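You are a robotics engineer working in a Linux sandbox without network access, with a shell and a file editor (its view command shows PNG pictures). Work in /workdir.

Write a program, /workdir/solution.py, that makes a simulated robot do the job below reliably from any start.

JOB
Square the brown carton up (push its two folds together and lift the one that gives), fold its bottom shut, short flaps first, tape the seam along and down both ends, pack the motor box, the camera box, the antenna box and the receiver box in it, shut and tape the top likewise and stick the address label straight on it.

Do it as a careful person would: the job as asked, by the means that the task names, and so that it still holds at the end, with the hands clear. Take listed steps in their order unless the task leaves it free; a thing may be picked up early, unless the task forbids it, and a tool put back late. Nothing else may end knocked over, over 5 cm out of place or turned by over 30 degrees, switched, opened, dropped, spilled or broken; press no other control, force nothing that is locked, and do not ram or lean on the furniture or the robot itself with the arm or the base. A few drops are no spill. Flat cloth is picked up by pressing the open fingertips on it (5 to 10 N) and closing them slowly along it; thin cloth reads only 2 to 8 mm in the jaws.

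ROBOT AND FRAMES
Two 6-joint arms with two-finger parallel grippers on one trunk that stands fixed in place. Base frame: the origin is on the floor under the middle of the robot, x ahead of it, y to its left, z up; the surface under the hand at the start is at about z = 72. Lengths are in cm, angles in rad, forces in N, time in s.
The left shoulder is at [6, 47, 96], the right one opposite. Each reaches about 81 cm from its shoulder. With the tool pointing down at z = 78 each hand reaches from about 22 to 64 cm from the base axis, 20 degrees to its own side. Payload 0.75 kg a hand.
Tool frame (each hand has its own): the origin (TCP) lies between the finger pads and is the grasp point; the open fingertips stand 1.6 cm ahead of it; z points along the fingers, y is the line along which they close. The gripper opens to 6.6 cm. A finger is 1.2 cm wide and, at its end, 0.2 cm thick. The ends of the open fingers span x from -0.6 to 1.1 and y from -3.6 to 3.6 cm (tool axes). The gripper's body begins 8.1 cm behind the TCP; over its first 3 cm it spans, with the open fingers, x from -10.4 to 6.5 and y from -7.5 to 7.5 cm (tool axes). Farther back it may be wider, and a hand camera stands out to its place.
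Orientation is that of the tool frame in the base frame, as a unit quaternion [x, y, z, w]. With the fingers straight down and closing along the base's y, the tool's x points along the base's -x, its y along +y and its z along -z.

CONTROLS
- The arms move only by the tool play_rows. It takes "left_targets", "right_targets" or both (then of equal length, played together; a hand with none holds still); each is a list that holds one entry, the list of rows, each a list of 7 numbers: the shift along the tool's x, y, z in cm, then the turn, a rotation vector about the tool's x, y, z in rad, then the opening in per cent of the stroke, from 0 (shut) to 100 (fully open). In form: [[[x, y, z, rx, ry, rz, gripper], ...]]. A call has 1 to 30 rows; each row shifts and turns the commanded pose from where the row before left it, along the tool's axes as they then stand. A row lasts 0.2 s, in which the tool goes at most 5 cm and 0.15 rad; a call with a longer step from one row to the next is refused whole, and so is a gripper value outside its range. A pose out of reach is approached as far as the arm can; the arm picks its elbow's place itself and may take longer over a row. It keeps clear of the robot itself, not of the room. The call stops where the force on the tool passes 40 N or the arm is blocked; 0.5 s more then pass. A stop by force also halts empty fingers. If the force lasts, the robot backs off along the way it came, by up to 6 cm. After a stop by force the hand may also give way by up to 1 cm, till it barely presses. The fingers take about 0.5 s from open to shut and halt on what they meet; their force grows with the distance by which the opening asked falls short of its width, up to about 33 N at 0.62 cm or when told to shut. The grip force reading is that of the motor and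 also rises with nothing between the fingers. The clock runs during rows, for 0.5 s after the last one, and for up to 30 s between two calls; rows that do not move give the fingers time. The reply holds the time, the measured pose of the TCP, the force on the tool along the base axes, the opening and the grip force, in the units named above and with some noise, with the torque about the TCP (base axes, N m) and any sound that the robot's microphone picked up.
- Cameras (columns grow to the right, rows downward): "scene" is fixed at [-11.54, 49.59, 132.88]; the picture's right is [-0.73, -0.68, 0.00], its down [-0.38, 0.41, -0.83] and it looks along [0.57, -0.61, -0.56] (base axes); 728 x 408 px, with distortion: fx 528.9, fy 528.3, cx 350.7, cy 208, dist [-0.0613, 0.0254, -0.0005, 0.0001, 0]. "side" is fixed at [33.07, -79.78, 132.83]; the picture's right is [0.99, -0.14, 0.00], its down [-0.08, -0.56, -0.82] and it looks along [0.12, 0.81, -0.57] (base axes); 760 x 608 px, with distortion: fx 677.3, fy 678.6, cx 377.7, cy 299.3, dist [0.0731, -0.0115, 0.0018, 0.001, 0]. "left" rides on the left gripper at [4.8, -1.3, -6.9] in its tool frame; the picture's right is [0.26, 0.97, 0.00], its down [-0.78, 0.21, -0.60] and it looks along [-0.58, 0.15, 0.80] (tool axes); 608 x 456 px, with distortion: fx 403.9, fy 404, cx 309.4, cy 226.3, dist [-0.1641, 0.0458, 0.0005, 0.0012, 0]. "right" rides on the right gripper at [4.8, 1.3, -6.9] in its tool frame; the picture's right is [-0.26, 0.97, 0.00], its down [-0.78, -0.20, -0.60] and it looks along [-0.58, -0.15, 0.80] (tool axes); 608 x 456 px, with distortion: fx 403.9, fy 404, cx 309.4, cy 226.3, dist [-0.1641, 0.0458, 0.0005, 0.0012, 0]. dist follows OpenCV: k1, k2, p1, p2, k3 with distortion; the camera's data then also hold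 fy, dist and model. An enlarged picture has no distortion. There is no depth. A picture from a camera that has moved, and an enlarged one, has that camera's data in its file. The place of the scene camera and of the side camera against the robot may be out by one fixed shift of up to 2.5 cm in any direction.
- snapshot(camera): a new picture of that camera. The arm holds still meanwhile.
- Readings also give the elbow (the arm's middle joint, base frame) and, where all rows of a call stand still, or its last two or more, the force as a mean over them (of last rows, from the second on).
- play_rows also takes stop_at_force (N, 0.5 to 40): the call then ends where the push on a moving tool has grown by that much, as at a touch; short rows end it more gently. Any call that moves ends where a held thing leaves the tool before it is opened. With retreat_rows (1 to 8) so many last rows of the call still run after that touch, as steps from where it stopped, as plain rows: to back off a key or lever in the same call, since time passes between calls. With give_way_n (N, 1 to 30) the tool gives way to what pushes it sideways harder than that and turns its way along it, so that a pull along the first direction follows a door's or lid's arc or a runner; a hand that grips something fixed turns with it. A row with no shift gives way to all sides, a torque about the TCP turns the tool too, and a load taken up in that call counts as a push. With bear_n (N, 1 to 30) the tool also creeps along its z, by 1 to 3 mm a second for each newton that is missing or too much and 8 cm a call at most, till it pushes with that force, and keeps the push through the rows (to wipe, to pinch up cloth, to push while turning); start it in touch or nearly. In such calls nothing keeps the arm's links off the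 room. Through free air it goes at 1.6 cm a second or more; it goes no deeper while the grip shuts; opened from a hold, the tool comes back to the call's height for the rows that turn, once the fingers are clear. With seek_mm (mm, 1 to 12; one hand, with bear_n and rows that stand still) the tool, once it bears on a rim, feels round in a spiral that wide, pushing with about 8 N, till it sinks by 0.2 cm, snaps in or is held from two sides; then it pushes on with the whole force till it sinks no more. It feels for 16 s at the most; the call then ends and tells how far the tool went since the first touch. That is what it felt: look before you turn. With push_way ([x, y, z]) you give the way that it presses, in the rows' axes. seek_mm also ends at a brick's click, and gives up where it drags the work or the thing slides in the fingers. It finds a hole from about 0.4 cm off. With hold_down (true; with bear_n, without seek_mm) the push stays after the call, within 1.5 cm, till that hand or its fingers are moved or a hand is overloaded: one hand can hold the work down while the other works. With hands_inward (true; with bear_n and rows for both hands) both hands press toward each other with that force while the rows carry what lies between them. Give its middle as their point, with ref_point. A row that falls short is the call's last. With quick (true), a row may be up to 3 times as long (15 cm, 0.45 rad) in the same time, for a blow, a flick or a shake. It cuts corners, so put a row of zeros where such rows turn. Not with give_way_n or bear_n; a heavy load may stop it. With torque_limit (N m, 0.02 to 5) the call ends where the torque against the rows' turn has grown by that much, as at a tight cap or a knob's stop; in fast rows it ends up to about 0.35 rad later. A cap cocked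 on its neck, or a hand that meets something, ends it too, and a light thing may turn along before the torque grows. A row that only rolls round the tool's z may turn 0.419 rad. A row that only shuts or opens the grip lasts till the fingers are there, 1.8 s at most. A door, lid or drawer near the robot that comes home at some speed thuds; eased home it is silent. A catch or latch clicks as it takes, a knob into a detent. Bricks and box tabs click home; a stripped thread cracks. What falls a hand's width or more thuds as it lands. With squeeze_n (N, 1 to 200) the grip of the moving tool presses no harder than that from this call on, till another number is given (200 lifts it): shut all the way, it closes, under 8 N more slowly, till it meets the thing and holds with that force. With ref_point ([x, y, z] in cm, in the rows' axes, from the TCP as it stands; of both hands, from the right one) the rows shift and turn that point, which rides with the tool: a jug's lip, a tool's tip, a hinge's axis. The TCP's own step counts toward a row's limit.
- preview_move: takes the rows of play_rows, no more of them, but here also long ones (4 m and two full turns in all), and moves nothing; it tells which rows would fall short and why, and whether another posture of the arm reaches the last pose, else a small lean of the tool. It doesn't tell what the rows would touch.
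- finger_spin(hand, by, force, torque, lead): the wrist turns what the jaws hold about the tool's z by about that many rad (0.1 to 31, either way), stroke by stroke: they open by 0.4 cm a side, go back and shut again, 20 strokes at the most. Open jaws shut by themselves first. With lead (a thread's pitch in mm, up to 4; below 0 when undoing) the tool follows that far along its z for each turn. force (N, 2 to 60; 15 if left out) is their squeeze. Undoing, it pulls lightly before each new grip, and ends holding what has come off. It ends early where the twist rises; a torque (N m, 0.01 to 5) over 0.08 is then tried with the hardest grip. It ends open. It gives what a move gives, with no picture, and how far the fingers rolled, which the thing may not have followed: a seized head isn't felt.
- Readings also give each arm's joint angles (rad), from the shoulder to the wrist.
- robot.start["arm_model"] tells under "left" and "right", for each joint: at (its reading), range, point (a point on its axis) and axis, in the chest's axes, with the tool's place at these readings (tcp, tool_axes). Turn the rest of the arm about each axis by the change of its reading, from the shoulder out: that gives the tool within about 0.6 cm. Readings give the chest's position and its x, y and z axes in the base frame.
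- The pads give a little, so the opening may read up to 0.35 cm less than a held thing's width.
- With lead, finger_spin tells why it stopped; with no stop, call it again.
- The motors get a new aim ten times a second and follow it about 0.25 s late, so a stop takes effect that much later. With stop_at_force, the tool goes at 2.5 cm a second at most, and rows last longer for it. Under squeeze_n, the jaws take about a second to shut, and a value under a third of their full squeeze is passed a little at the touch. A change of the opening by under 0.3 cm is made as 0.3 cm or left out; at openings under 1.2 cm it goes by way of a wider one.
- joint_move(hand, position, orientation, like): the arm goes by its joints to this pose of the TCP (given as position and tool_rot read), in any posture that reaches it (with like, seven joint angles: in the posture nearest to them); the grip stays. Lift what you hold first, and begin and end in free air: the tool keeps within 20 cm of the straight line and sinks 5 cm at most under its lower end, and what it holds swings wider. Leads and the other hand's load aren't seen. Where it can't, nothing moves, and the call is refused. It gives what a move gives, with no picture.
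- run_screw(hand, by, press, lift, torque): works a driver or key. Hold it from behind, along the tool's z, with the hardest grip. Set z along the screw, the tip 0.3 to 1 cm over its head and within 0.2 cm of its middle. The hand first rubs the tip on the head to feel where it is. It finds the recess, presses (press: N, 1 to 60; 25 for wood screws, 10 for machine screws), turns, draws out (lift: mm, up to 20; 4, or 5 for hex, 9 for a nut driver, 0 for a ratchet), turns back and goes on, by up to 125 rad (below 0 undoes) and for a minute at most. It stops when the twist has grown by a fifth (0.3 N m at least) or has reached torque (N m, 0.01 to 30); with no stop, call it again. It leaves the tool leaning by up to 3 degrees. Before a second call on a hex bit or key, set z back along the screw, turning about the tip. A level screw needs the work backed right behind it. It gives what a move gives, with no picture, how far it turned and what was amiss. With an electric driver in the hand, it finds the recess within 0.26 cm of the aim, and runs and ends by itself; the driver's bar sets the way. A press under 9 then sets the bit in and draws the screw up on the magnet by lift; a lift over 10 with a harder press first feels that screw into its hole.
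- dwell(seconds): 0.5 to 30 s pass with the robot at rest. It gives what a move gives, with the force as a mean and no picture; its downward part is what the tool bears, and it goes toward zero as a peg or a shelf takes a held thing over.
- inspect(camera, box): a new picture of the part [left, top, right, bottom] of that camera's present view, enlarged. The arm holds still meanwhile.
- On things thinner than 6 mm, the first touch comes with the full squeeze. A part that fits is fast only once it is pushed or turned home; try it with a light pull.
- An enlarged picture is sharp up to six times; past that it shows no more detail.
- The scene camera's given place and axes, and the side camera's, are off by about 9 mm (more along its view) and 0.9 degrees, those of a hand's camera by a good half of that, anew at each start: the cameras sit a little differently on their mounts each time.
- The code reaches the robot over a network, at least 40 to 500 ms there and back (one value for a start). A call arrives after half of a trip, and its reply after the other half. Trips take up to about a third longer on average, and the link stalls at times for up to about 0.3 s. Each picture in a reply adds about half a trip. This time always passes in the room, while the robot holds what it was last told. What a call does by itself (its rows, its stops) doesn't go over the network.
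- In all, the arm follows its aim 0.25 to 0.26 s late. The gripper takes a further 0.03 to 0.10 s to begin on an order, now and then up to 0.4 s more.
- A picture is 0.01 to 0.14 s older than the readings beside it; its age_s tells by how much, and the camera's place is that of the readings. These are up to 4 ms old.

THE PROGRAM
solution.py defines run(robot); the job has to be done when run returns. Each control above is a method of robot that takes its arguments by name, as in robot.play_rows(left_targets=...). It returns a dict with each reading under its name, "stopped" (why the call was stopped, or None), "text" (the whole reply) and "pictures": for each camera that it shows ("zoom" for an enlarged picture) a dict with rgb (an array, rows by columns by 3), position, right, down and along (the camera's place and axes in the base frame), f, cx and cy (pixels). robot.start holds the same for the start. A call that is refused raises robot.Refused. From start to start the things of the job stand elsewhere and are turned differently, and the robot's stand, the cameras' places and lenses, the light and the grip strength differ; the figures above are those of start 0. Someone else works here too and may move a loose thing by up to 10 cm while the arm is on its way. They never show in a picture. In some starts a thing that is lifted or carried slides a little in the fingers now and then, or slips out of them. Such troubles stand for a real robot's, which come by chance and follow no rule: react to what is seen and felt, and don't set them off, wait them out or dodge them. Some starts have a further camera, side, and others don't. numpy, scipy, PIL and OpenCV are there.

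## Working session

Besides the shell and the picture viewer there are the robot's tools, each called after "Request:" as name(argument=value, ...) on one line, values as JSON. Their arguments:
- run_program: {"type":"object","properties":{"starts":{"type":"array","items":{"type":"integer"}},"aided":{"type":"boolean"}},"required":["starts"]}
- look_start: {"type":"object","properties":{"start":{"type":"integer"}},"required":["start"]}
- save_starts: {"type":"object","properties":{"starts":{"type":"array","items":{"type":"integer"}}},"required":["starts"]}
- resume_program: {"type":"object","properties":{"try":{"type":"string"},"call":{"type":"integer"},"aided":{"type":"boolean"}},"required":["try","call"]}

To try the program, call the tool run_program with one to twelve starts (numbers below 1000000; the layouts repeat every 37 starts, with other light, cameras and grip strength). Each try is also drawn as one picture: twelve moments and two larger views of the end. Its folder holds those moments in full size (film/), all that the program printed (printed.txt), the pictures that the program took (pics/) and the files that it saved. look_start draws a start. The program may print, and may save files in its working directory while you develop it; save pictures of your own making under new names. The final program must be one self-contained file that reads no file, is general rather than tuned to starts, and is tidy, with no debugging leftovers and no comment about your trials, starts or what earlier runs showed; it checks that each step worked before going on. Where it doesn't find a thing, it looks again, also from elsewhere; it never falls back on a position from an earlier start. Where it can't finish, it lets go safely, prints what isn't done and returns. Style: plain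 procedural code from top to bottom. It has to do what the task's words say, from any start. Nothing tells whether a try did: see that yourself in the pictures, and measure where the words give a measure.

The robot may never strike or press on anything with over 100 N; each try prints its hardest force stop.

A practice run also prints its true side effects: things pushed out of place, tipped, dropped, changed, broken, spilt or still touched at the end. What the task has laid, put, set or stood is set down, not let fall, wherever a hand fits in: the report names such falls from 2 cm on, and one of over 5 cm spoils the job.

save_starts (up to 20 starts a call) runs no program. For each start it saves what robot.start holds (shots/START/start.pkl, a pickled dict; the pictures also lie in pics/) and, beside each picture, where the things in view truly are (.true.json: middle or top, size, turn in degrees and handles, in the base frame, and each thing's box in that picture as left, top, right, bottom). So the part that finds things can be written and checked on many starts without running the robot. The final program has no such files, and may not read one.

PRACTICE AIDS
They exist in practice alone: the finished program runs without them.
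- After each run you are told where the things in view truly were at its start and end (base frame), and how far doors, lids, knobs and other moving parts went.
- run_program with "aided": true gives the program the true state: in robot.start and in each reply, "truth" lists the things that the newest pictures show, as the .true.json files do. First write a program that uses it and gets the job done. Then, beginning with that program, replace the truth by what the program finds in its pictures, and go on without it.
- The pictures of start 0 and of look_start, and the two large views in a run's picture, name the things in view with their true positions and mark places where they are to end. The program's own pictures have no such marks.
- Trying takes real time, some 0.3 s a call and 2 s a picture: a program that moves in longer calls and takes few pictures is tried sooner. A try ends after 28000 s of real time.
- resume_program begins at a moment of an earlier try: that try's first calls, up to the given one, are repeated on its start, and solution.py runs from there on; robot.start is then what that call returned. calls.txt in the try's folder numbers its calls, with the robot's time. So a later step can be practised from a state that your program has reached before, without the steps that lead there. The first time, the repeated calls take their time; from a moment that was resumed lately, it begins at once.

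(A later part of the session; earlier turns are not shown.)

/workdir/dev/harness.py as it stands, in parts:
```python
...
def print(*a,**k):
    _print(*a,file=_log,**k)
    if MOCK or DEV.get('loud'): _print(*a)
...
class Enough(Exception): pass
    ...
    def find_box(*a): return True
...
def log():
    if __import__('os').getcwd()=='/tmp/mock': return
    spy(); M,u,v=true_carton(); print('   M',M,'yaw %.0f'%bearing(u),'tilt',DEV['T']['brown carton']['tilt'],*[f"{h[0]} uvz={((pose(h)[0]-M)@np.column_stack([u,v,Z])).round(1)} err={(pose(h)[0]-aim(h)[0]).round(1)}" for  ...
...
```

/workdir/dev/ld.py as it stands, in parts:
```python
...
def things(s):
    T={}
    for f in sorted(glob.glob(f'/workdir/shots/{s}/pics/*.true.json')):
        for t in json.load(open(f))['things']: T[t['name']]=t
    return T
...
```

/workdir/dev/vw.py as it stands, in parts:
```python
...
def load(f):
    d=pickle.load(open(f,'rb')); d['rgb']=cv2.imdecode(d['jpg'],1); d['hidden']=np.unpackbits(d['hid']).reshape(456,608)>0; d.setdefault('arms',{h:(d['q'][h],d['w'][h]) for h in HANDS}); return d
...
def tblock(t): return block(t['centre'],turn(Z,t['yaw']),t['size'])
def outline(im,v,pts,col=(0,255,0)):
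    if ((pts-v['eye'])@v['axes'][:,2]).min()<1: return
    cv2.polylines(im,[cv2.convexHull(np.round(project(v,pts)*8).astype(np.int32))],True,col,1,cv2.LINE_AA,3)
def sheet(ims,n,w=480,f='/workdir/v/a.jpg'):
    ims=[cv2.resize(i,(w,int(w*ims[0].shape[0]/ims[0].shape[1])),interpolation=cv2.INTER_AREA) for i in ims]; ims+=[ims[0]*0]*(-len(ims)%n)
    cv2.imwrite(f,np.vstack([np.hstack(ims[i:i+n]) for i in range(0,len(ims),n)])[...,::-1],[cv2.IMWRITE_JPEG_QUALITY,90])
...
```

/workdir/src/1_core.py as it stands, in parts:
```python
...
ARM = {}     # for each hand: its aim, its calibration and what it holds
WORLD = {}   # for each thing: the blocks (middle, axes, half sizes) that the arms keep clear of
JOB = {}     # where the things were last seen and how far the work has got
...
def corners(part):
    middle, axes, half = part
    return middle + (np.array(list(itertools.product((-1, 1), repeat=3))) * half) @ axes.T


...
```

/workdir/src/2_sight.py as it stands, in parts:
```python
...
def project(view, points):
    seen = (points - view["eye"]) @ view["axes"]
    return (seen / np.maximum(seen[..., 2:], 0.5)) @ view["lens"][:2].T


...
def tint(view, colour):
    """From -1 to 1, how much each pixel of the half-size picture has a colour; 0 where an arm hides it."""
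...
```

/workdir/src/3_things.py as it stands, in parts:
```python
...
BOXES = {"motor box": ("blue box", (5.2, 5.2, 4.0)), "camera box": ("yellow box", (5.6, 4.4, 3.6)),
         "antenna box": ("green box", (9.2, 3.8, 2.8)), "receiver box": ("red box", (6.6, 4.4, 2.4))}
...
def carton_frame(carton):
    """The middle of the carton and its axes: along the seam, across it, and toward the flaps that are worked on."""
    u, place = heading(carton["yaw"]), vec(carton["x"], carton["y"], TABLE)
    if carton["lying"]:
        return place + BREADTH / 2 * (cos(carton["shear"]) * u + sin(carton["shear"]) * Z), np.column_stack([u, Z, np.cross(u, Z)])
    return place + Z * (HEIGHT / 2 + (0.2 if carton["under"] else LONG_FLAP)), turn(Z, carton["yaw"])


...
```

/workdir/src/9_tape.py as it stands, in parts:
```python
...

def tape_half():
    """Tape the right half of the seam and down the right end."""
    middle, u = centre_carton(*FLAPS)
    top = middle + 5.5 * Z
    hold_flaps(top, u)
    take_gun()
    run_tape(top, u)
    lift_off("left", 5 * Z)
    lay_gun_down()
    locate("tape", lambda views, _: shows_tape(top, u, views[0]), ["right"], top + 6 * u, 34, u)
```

```bash
cd /workdir; cat > dev/tp <<'P'
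#!/usr/bin/env python3
import sys,re,glob
for pat in sys.argv[1:]:
  for f in sorted(glob.glob(f'/workdir/runs/{pat}*/log.txt')):
    out=[];cur=None
    for l in open(f):
        l=l.strip()
        if l.startswith('CHECKPOINT'): step=l.split()[1]
        if l.startswith('hung'): cur=[f.split('/')[3][4:],step[-1],re.sub(' +',' ',l[5:])]; out.append(cur); continue
        if cur is None: continue
        m=re.search('heard: (.*)',l)
        if m: cur.append(''.join(w.strip()[0].upper() for w in m[1].split(',')))
        m=re.match(r'(down|edge|leant|over|w2|tab|up|again|off) t=.*uvz \[(.*?)\].*off model \[(.*?)\]',l)
        if m: cur.append(m[1][:2]+('(%s|%s)'%(' '.join(m[2].split()),m[3].split()[0]) if m[1]=='down' else ''))
        m=re.match(r'contrast \[(.*?)\]',l)
        if m and cur[-1]!='x': cur.append('+' if min(map(float,m[1].split() or [0]))>.045 else 'x')
        if l.startswith('CHECKPOINT'): cur=None
    for o in out: print(' '.join(o).replace('+ ','+'))
P
chmod +x dev/tp; dev/tp 124; echo; dev/tp 117_start9 117_start5 117_start1
```

```text
start10 1 [-6.1 -0.35 1.99 0.92] R do(-0.8 0.1 0.7|0.6) RRR ed le ov R w2 ta RR up R ag S of +++++
start10 2 [ 0.83 -0.01 1.65 0.84] R do(-1.9 -0.6 0.7|0.7) R RRR ed le ov R w2 R ta RR up R ag RR RRS of +++++
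start17 1 [-0.95 -1.11 1.52 0.9 ] R do(-2.6 0.3 0.6|0.3) RRR ed R le ov R w2 ta RR up R ag S of +++++
start17 2 [ 1.42 -1.12 1.22 0.92] R do(-3.1 -1.1 0.6|0.9) RRR ed R le ov SR w2 ta RR up R ag S of +++++
start17 3 [1.22 0.48 0.8 0.95] do(-1.5 -0.8 0.7|1.) R RRR ed R le ov R w2 SR ta RSRR up RSR ag S of +++++
start17 4 [2.11 0.5 0.84 0.93] do(-1.2 -0.4 0.7|0.6) R RRR ed le ov R w2 SR ta RSRR up RSR ag S of +++++
start23 1 [2.96 0.2 0.71 0.92] R do(-1.7 -0.8 0.7|1.5) RRR ed R le ov R w2 ta RR up R ag S of +++++
start23 2 [ 1.49 -0.01 0.84 0.92] do(-2. -1.6 0.7|1.1) R RS ed le ov R w2 ta RR up R ag S of +x
start23 2 [ 1.25 -0.01 0.8 0.92] R do(-2. -0.6 0.7|0.9) R RRR ed le ov R w2 ta RR up R ag S of +++++
start23 3 [ 0.91 -0.05 0.78 0.92] R do(-1.5 -0.6 0.7|1.3) RRR ed le ov R w2 RSR ta SRR up R ag S of +++++
start23 4 [ 0.1 -0.07 0.9 0.92] R do(-2.1 -0.5 0.7|0.7) RRR ed R le ov R w2 SR ta RSRR up RSR ag S of +++++
start24 1 [-3.04 0.75 1.93 0.9 ] do(-0.9 0.9 0.7|0.) R RRR ed le ov R w2 ta RR up R ag S of +++++
start24 2 [-3.71 0.33 1.79 0.88] R do(-1. -0.3 0.7|0.1) RRR ed R le ov R w2 ta RR up R ag S of +++++
start27 1 [7.91 0.66 0.74 0.86] R do(-1.4 -0.9 0.7|1.5) RRR ed R le ov SR w2 ta R up R ag S of +++++
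start27 2 [2.17 0.3 0.59 0.9 ] R do(-2.1 -1.5 0.7|1.5) R RR ed le ov SR w2 ta RR up R ag S of ++x
start27 2 [7.08 0.73 0.8 0.81] do(-2.2 -1.8 0.7|1.8) ed le ov R w2 ta R up R ag S of ++x
start27 2 [1.37 0.05 0.89 0.91] R do(-2. -0.9 0.7|0.9) R RRR ed R le ov SR w2 ta RR up R ag S of +++++
start27 3 [0.91 0.01 1.29 0.9 ] R do(-1.5 0.1 0.7|0.6) RRR ed le ov R w2 SR ta up SR ag S of +++++
start27 4 [ 0.85 -0.01 1.23 0.9 ] do(-1.5 0.2 0.7|0.7) R RRR ed R le ov R w2 SR ta SRR up R ag S of +++++
start28 1 [ 1.03 -0.45 0.57 0.93] R do(-2. -0.4 0.7|1.4) RRR ed R le ov R w2 ta RR up R ag S of +++++
start28 2 [-2.18 -0.38 0.8 0.94] do(-1.9 -1.6 0.7|1.7) ed le ov R w2 ta RR up R ag S of +x
start28 2 [ 1.59 -0.21 0.55 0.94] do(-2.1 -1.6 0.6|1.2) R RR ed R le ov SR w2 ta RR up R ag S of +++++
start28 3 [-0.41 -0.57 0.75 0.93] R do(-2.2 -0.5 0.7|1.4) RRR ed R le ov R w2 SR ta RSRR up RSR ag S of +++++
start28 4 [-0.81 0.03 0.83 0.92] R do(-2.2 -1. 0.7|1.7) RRR ed R le ov SR w2 SR ta RSRR up RSR ag S of +++++

start9 1 [-4.58 -0.34 1.53 0.91] R do(-1.8 0.2 0.7|-0.2) RRR ed R w2 ta RR up S of +++++
start9 2 [-0.99 0.01 0.8 0.9 ] R do(-1.8 -0.3 0.7|-0.5) R RRR ed R SR w2 ta RR up S of +++++
start9 3 [-2.16 0.05 1.21 0.9 ] R do(-1. 0.2 0.7|-0.5) RRR ed R w2 SR ta SRR up S of +++++
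start9 4 [-1.38 0.03 1. 0.89] do(-1.4 -0.3 0.7|-0.5) R RRR ed R R w2 SR ta RSRR up SRS of +++++
start5 1 [-3.52 0.25 1.2 0.9 ] R do(-2.1 0.5 0.7|0.1) RRR ed R SR w2 ta RR up S of +++++
start5 2 [-3.76 0.39 1.11 0.89] R do(-2.3 0.1 0.7|-0.1) RRR ed SR w2 ta RR up S of +++++
start5 3 [-4.66 0.43 1.17 0.9 ] R do(-1.4 0.9 0.7|-0.4) RRR ed SR w2 ta up S of +++x
start5 4 [-1.51 0.64 1.03 0.9 ] R do(-1.5 -1. 0.7|1.6) RRRR ed SR w2 SR ta RSRR up S of +++++
start1 1 [15.8 9.94 -8.23 0.88]
start1 1 [-6.55 1.65 1.52 0.74] do(-0.2 0.7 0.9|-0.2) R RRR ed R w2 ta R up S of +++++
start1 2 [-5.96 -0.08 1.02 0.96] R do(-1.3 0.2 0.7|-0.3) RRR ed R w2 R ta RR up S of +++++
start1 3 [ 4.3 3.74 -1.56 0.67]
start1 3 [15.98 3.72 -2.06 0.62]
start1 3 [-5.95 0.09 0.91 0.97] R do(-1.5 0.1 0.7|-0.1) RRR ed R SR w2 SR ta RSRR up S of +++++
start1 4 [-6.49 0.13 0.99 0.96] R do(-1.9 0.2 0.7|-0.2) R RRR ed R SR w2 SR ta RSRR up S of +++++
```

```bash
cd /workdir/dev; cat > tv.py <<'P'
from vw import *
import re
ims=[]
for run in sys.argv[1:]:
    L=open(f'/workdir/runs/{run}/log.txt').read(); ck=[(m[1],int(m[2])) for m in re.finditer(r'CHECKPOINT (\w+) call (\d+)',L)]
    fs=sorted(glob.glob(f'/workdir/runs/{run}/view_*.pkl')); ns=[int(f[-8:-4]) for f in fs]
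    for (n,a),(_,b) in zip(ck,ck[1:]):
        if n.startswith('tape_half'):
            f=[f for f,k in zip(fs,ns) if a<k<=b][-1]; v=load(f); c=v['job']['carton']; m,ax=carton_frame(c); top=m+5.3*Z; u,w=ax[:,0],ax[:,1]
            g=np.arange(-9,9,.075); tp=top+np.stack(np.meshgrid(np.arange(-12,11.37,.075),g,indexing='ij'),-1)@np.array([u,w]); wall=top+11.37*u+np.stack(np.meshgrid(np.arange(0,9,.075),g,indexing='ij'),-1)@np.array([-Z,w])
            im=cv2.remap(v['rgb'],project(v,np.vstack([tp,wall])).astype(np.float32),None,cv2.INTER_LINEAR); cv2.putText(im,run[9:]+' '+n[-1],(2,14),0,.5,(255,255,255)); ims.append(im)
sheet(ims,8,160)
P
python3 tv.py 124_start17 124_start23 124_start27 124_start28
```

```text
(no output)
```

View /workdir/v/a.jpg

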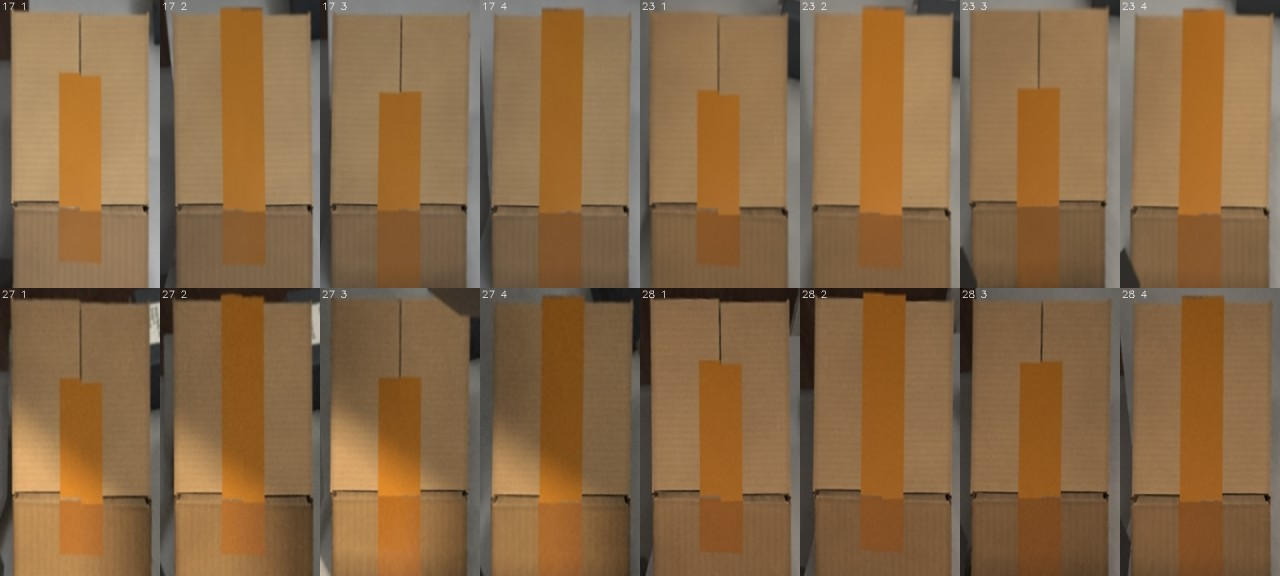

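```bash
cd /workdir; cat > dev/t2.py <<'P'
import re,glob,numpy as np
np.set_printoptions(precision=2,suppress=True,linewidth=200)
for f in sorted(glob.glob('/workdir/runs/11[4-9]*/log.txt')+glob.glob('/workdir/runs/12*/log.txt')):
    R=[];E=None
    for l in open(f):
        l=l.strip()
        if l.startswith('hung'): h=np.array(l[6:-1].split(),float)
        m=re.search(r'carton +x .*err \[(.*?)\]',l)
        if m: E=float(m[1].split()[0])
        m=re.match(r'down t=.*uvz \[(.*?)\] swivel (\S+).*off model \[(.*?)\]',l)
        if m:
            v=float(m[1].split()[1]); ox=float(m[3].split()[0]); sw=float(m[2]); ds=sw-h[0]
            R.append('sw%.0f d%.1f:ds%+.1f dd%+.1f ox%+.1f rest%+.1f E%+.1f'%(h[0],h[2],ds,ox-ds*.384-.5,ox,v+ox,E or 0))
    if R: print(f.split('/')[3][:3],f.split('/')[3][9:],' | '.join(R))
P
python3 dev/t2.py
```

```text
115 6 sw-0 d1.1:ds-1.0 dd-0.6 ox-0.5 rest+0.7 E+0.2 | sw0 d0.9:ds-0.8 dd-0.7 ox-0.5 rest-0.3 E+0.1 | sw-3 d0.5:ds+0.2 dd-0.7 ox-0.1 rest-0.4 E+0.2 | sw8 d1.2:ds-0.2 dd-0.9 ox-0.5 rest-0.8 E+0.0 | sw1 d1.1:ds-0.5 dd-0.8 ox-0.5 rest-0.4 E+0.1
116 6 sw-2 d1.1:ds-1.1 dd-0.1 ox+0.0 rest-0.1 E+0.2 | sw-4 d1.4:ds+0.4 dd-0.2 ox+0.4 rest-0.5 E+0.1
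117 1 sw-7 d1.5:ds-1.5 dd-0.1 ox-0.2 rest+0.5 E-0.2 | sw-6 d1.0:ds-1.9 dd-0.1 ox-0.3 rest-0.1 E+0.2 | sw-6 d0.9:ds-1.6 dd+0.0 ox-0.1 rest+0.0 E+0.0 | sw-6 d1.0:ds-1.7 dd-0.0 ox-0.2 rest+0.0 E+0.1
117 3 sw0 d0.6:ds-1.6 dd-0.4 ox-0.5 rest-0.3 E-0.1 | sw3 d0.5:ds-1.1 dd-0.1 ox+0.0 rest-0.9 E-0.3
117 5 sw-4 d1.2:ds-1.5 dd+0.2 ox+0.1 rest+0.6 E+0.5 | sw-4 d1.1:ds-1.7 dd+0.1 ox-0.1 rest+0.0 E+0.2 | sw-5 d1.2:ds-2.4 dd+0.0 ox-0.4 rest+0.5 E+0.4 | sw-2 d1.0:ds+1.3 dd+0.6 ox+1.6 rest+0.6 E+0.5
117 9 sw-5 d1.5:ds+0.4 dd-0.8 ox-0.2 rest+0.0 E-0.5 | sw-1 d0.8:ds-1.3 dd-0.5 ox-0.5 rest-0.8 E-0.5 | sw-2 d1.2:ds-1.1 dd-0.6 ox-0.5 rest-0.3 E-0.4 | sw-1 d1.0:ds-1.1 dd-0.6 ox-0.5 rest-0.8 E-0.6
120 3 sw-0 d0.9:ds-1.1 dd-0.1 ox-0.0 rest-0.4 E-0.3
121 3 sw2 d0.7:ds-0.9 dd-0.2 ox-0.1 rest-0.4 E-0.3
123 3 sw2 d0.8:ds-0.9 dd-0.3 ox-0.1 rest-0.6 E-0.3
124 10 sw-6 d2.0:ds+0.9 dd-0.2 ox+0.6 rest+0.7 E+0.4 | sw1 d1.6:ds+1.1 dd-0.2 ox+0.7 rest+0.1 E+0.2
124 17 sw-1 d1.5:ds-0.1 dd-0.2 ox+0.3 rest+0.6 E+0.2 | sw1 d1.2:ds+0.6 dd+0.2 ox+0.9 rest-0.2 E+0.0 | sw1 d0.8:ds+0.6 dd+0.3 ox+1.0 rest+0.2 E+0.1 | sw2 d0.8:ds-0.5 dd+0.3 ox+0.6 rest+0.2 E+0.0
124 23 sw3 d0.7:ds+1.3 dd+0.5 ox+1.5 rest+0.7 E+0.6 | sw1 d0.8:ds+0.1 dd+0.6 ox+1.1 rest-0.5 E+0.3 | sw1 d0.8:ds-0.6 dd+0.6 ox+0.9 rest+0.3 E+0.3 | sw1 d0.8:ds+0.6 dd+0.6 ox+1.3 rest+0.7 E+0.5 | sw0 d0.9:ds-0.7 dd+0.5 ox+0.7 rest+0.2 E+0.4
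124 24 sw-3 d1.9:ds-2.3 dd+0.4 ox+0.0 rest+0.9 E+0.5 | sw-4 d1.8:ds-1.7 dd+0.2 ox+0.1 rest-0.2 E+0.2
124 27 sw8 d0.7:ds+0.1 dd+1.0 ox+1.5 rest+0.6 E+0.7 | sw2 d0.6:ds+0.1 dd+1.0 ox+1.5 rest+0.0 E+0.5 | sw7 d0.8:ds+0.6 dd+1.1 ox+1.8 rest+0.0 E+0.4 | sw1 d0.9:ds-1.2 dd+0.8 ox+0.9 rest+0.0 E+0.4 | sw1 d1.3:ds-1.3 dd+0.6 ox+0.6 rest+0.7 E+0.8 | sw1 d1.2:ds-1.4 dd+0.7 ox+0.7 rest+0.9 E+0.6
124 28 sw1 d0.6:ds+0.4 dd+0.8 ox+1.4 rest+1.0 E+0.6 | sw-2 d0.8:ds+1.1 dd+0.8 ox+1.7 rest+0.1 E+0.6 | sw2 d0.6:ds+0.4 dd+0.5 ox+1.2 rest-0.4 E+0.3 | sw-0 d0.8:ds+0.6 dd+0.7 ox+1.4 rest+0.9 E+0.6 | sw-1 d0.8:ds+1.2 dd+0.7 ox+1.7 rest+0.7 E+0.6
```

```bash
cd /workdir/dev; python3 -c "
from ld import *
for s in (17,23,27,28,20,21): t=things(s).get('red tape gun'); print(s,t and (t['centre'],t['yaw']))
"; cd ..; W=150 dev/lg 124_start27 pack_box3 pack_box4 | head -20; W=150 dev/lg 124_start23 park_box3 park_box4 | head -8;  W=150 dev/lg 124_start24 park_box2 park_box3 | head -8; cd dev; cat > t3.py <<'P'
from vw import *
ims=[]
def close(run,n,name):
    fs=[f for f in sorted(glob.glob(f'/workdir/runs/{run}/view_*.pkl')) if int(f[-8:-4])<=n][-2:]; V=[load(f) for f in fs]; v=V[-1]; ARM.update(v['ARM']); JOB.update(v['job']); WORLD.update(v['WORLD'])
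    t=v['truth'][name]; print(run,n,JOB[name],t['centre'],t['yaw'],t.get('tilt'))
    for w in V:
        im=w['rgb'].copy(); outline(im,w,corners(tblock(t))); outline(im,w,corners(WORLD[name][0]),(255,0,255)); ims.append(im); ims.append(cv2.cvtColor(cv2.resize(((tint(w,BOXES[name][0])+1)*127).astype(np.uint8),(608,456)),cv2.COLOR_GRAY2RGB))
    print(find_box(name,V,JOB[name][0],3),JOB[name])
close('124_start24',491,'motor box'); close('124_start24',43,'motor box'); close('124_start23',63,'motor box')
sheet(ims,4,320)
P
python3 t3.py
```

```text
17 None
23 None
27 None
28 None
20 None
21 None
CHECKPOINT pack_box3 call 724 t=1336.0 real=1143
1339.7 carton x 36.2 y -9.8 yaw -91.6 N-34 R-6 F-28 L-12 err [0.8 0.3 0. ] yaw 0.4 q=0.94
1344.7 antenna box err [0.6 0.1] yaw -0.4 q=0.71 
1347.8 antenna box err [0.4 0. ] yaw -0.0 q=0.78 
TROUBLE 1370.5 call 746 pack_box:1795 something is in the way of the antenna box
pack box: something is in the way of the antenna box
1389.2 carton x 36.2 y -9.8 yaw -92.0 N-34 R-6 F-28 L-12 err [0.9 0.3 0. ] yaw 0.0 q=0.95
1393.9 antenna box err [0.5 0.1] yaw -0.4 q=0.69 
1397.0 antenna box err [ 0.4 -0.1] yaw 0.6 q=0.77 
in carton 0.5518922962633195 4316
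carton [27.7, -9.9, 77.2] 88.0 90 Bt=-34.9 Ft=-31.1 Lt=1.4 Rt=0.9
CHECKPOINT park_box3 call 57 t=113.7 real=214
118.6 motor box err [0.2 0.3] yaw -0.1 q=0.58 
130.9 find_box motor box NOT FOUND q=-0.67
TROUBLE 130.9 call 63 park_box:1150 > take_box:1095 the motor box is no longer where it was
park box: the motor box is no longer where it was
139.1 find_box motor box NOT FOUND q=0.62
143.3 motor box err [0.8 0.3] yaw 4.4 q=0.37 
151.0 motor box err [0.1 0.2] yaw -0.4 q=0.70 
CHECKPOINT park_box2 call 39 t=81.8 real=188
85.8 motor box err [-0.1 0.3] yaw 3.5 q=0.48 
89.2 find_box motor box NOT FOUND q=0.12
TROUBLE 89.2 call 43 park_box:1150 > take_box:1095 the motor box is no longer where it was
park box: the motor box is no longer where it was
97.4 motor box err [0.1 0.3] yaw 0.9 q=0.54 
101.9 motor box err [-0.2 0.2] yaw -0.1 q=0.67 
124_start24 491 (array([13.71,  5.03, 83.3 ]), np.float64(178.62909092968337)) [13.8, 5.0, 85.3] -91.0 0
False (array([13.71,  5.03, 83.3 ]), np.float64(178.62909092968337))
124_start24 43 (array([32.34, 22.78, 72.  ]), np.float64(132.4996039107881)) [32.4, 22.5, 74.0] -51.0 0
False (array([32.34, 22.78, 72.  ]), np.float64(132.4996039107881))
124_start23 63 (array([30.01, 15.72, 72.  ]), np.float64(172.93702461109788)) [21.9, 19.5, 74.0] 175.0 0
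False (array([30.01, 15.72, 72.  ]), np.float64(172.93702461109788))
```

View /workdir/v/a.jpg

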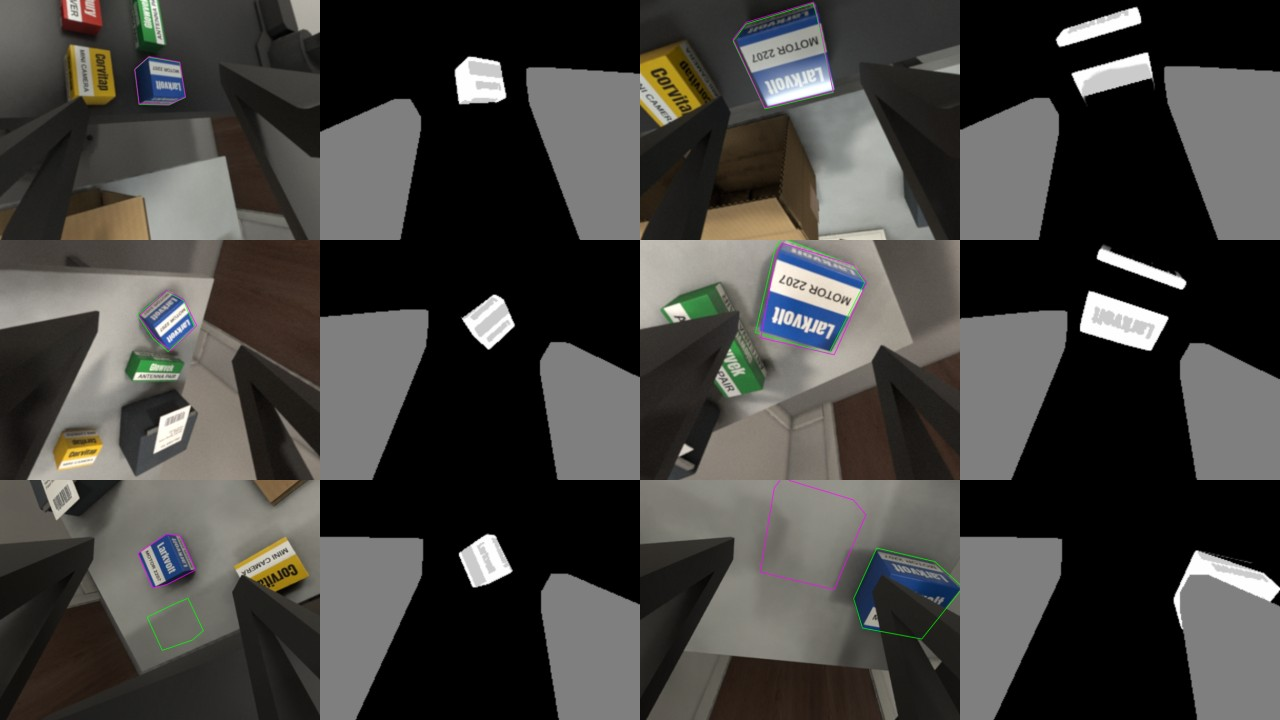

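```bash
cd /workdir; wc -l src/*.py; ls; ls runs | tail -30; ls dev
```

```text
  513 src/1_core.py
  257 src/2_sight.py
  167 src/3_things.py
   74 src/4_find.py
  140 src/5_boxes.py
  205 src/6_square.py
  147 src/7_turn.py
   98 src/8_flaps.py
  156 src/9_tape.py
   46 src/9a_pack.py
  152 src/9b_label.py
   87 src/9c_job.py
 2042 total
bak
dev
pics
runs
shots
solution.py
src
start0
v
111_start6
112_start7
113_start9
114_start4
115_start6
116_start6
117_start1
117_start2
117_start3
117_start5
117_start7
117_start9
118_start7
119_start7
120_start3
121_start3
122_start3
123_start3
124_start10
124_start12
124_start15
124_start17
124_start20
124_start21
124_start23
124_start24
124_start27
124_start28
124_start31
124_start33
b
ba.py
ba2.py
ba3.py
base.py
bench.py
camfit.py
design.py
e1.py
e10.py
e11.py
e12.py
e13.py
e14.py
e15.py
e16.py
e17.py
e18.py
e19.py
e2.py
e20.py
e21.py
e22.py
e23.py
e24.py
e25.py
e26.py
e27.py
e28.py
e29.py
e3.py
e30.py
e31.py
e32.py
e33.py
e34.py
e35.py
e36.py
e37.py
e4.py
e5.py
e6.py
e7.py
e8.py
e9.py
geo.py
guns.pkl
gv.py
harness.py
hf.py
kp.py
lay.py
ld.py
lg
lib0.py
lib1.py
m0.py
m1.py
m2.py
m3.py
m4.py
m5.py
m6.py
m7.py
m8.py
mk
mock.py
mont.py
ov.py
plot.py
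r
sc.py
sh.py
sv.py
t1.py
t10.py
t11.py
t12.py
t13.py
t14.py
t15.py
t16.py
t17.py
t18.py
t19.py
t2.py
t20.py
t21.py
t22.py
t23.py
t24.py
t3.py
t4.py
t5.py
t6.py
t7.py
t8.py
t9.py
top.py
tp
tv.py
views.py
vw.py
```

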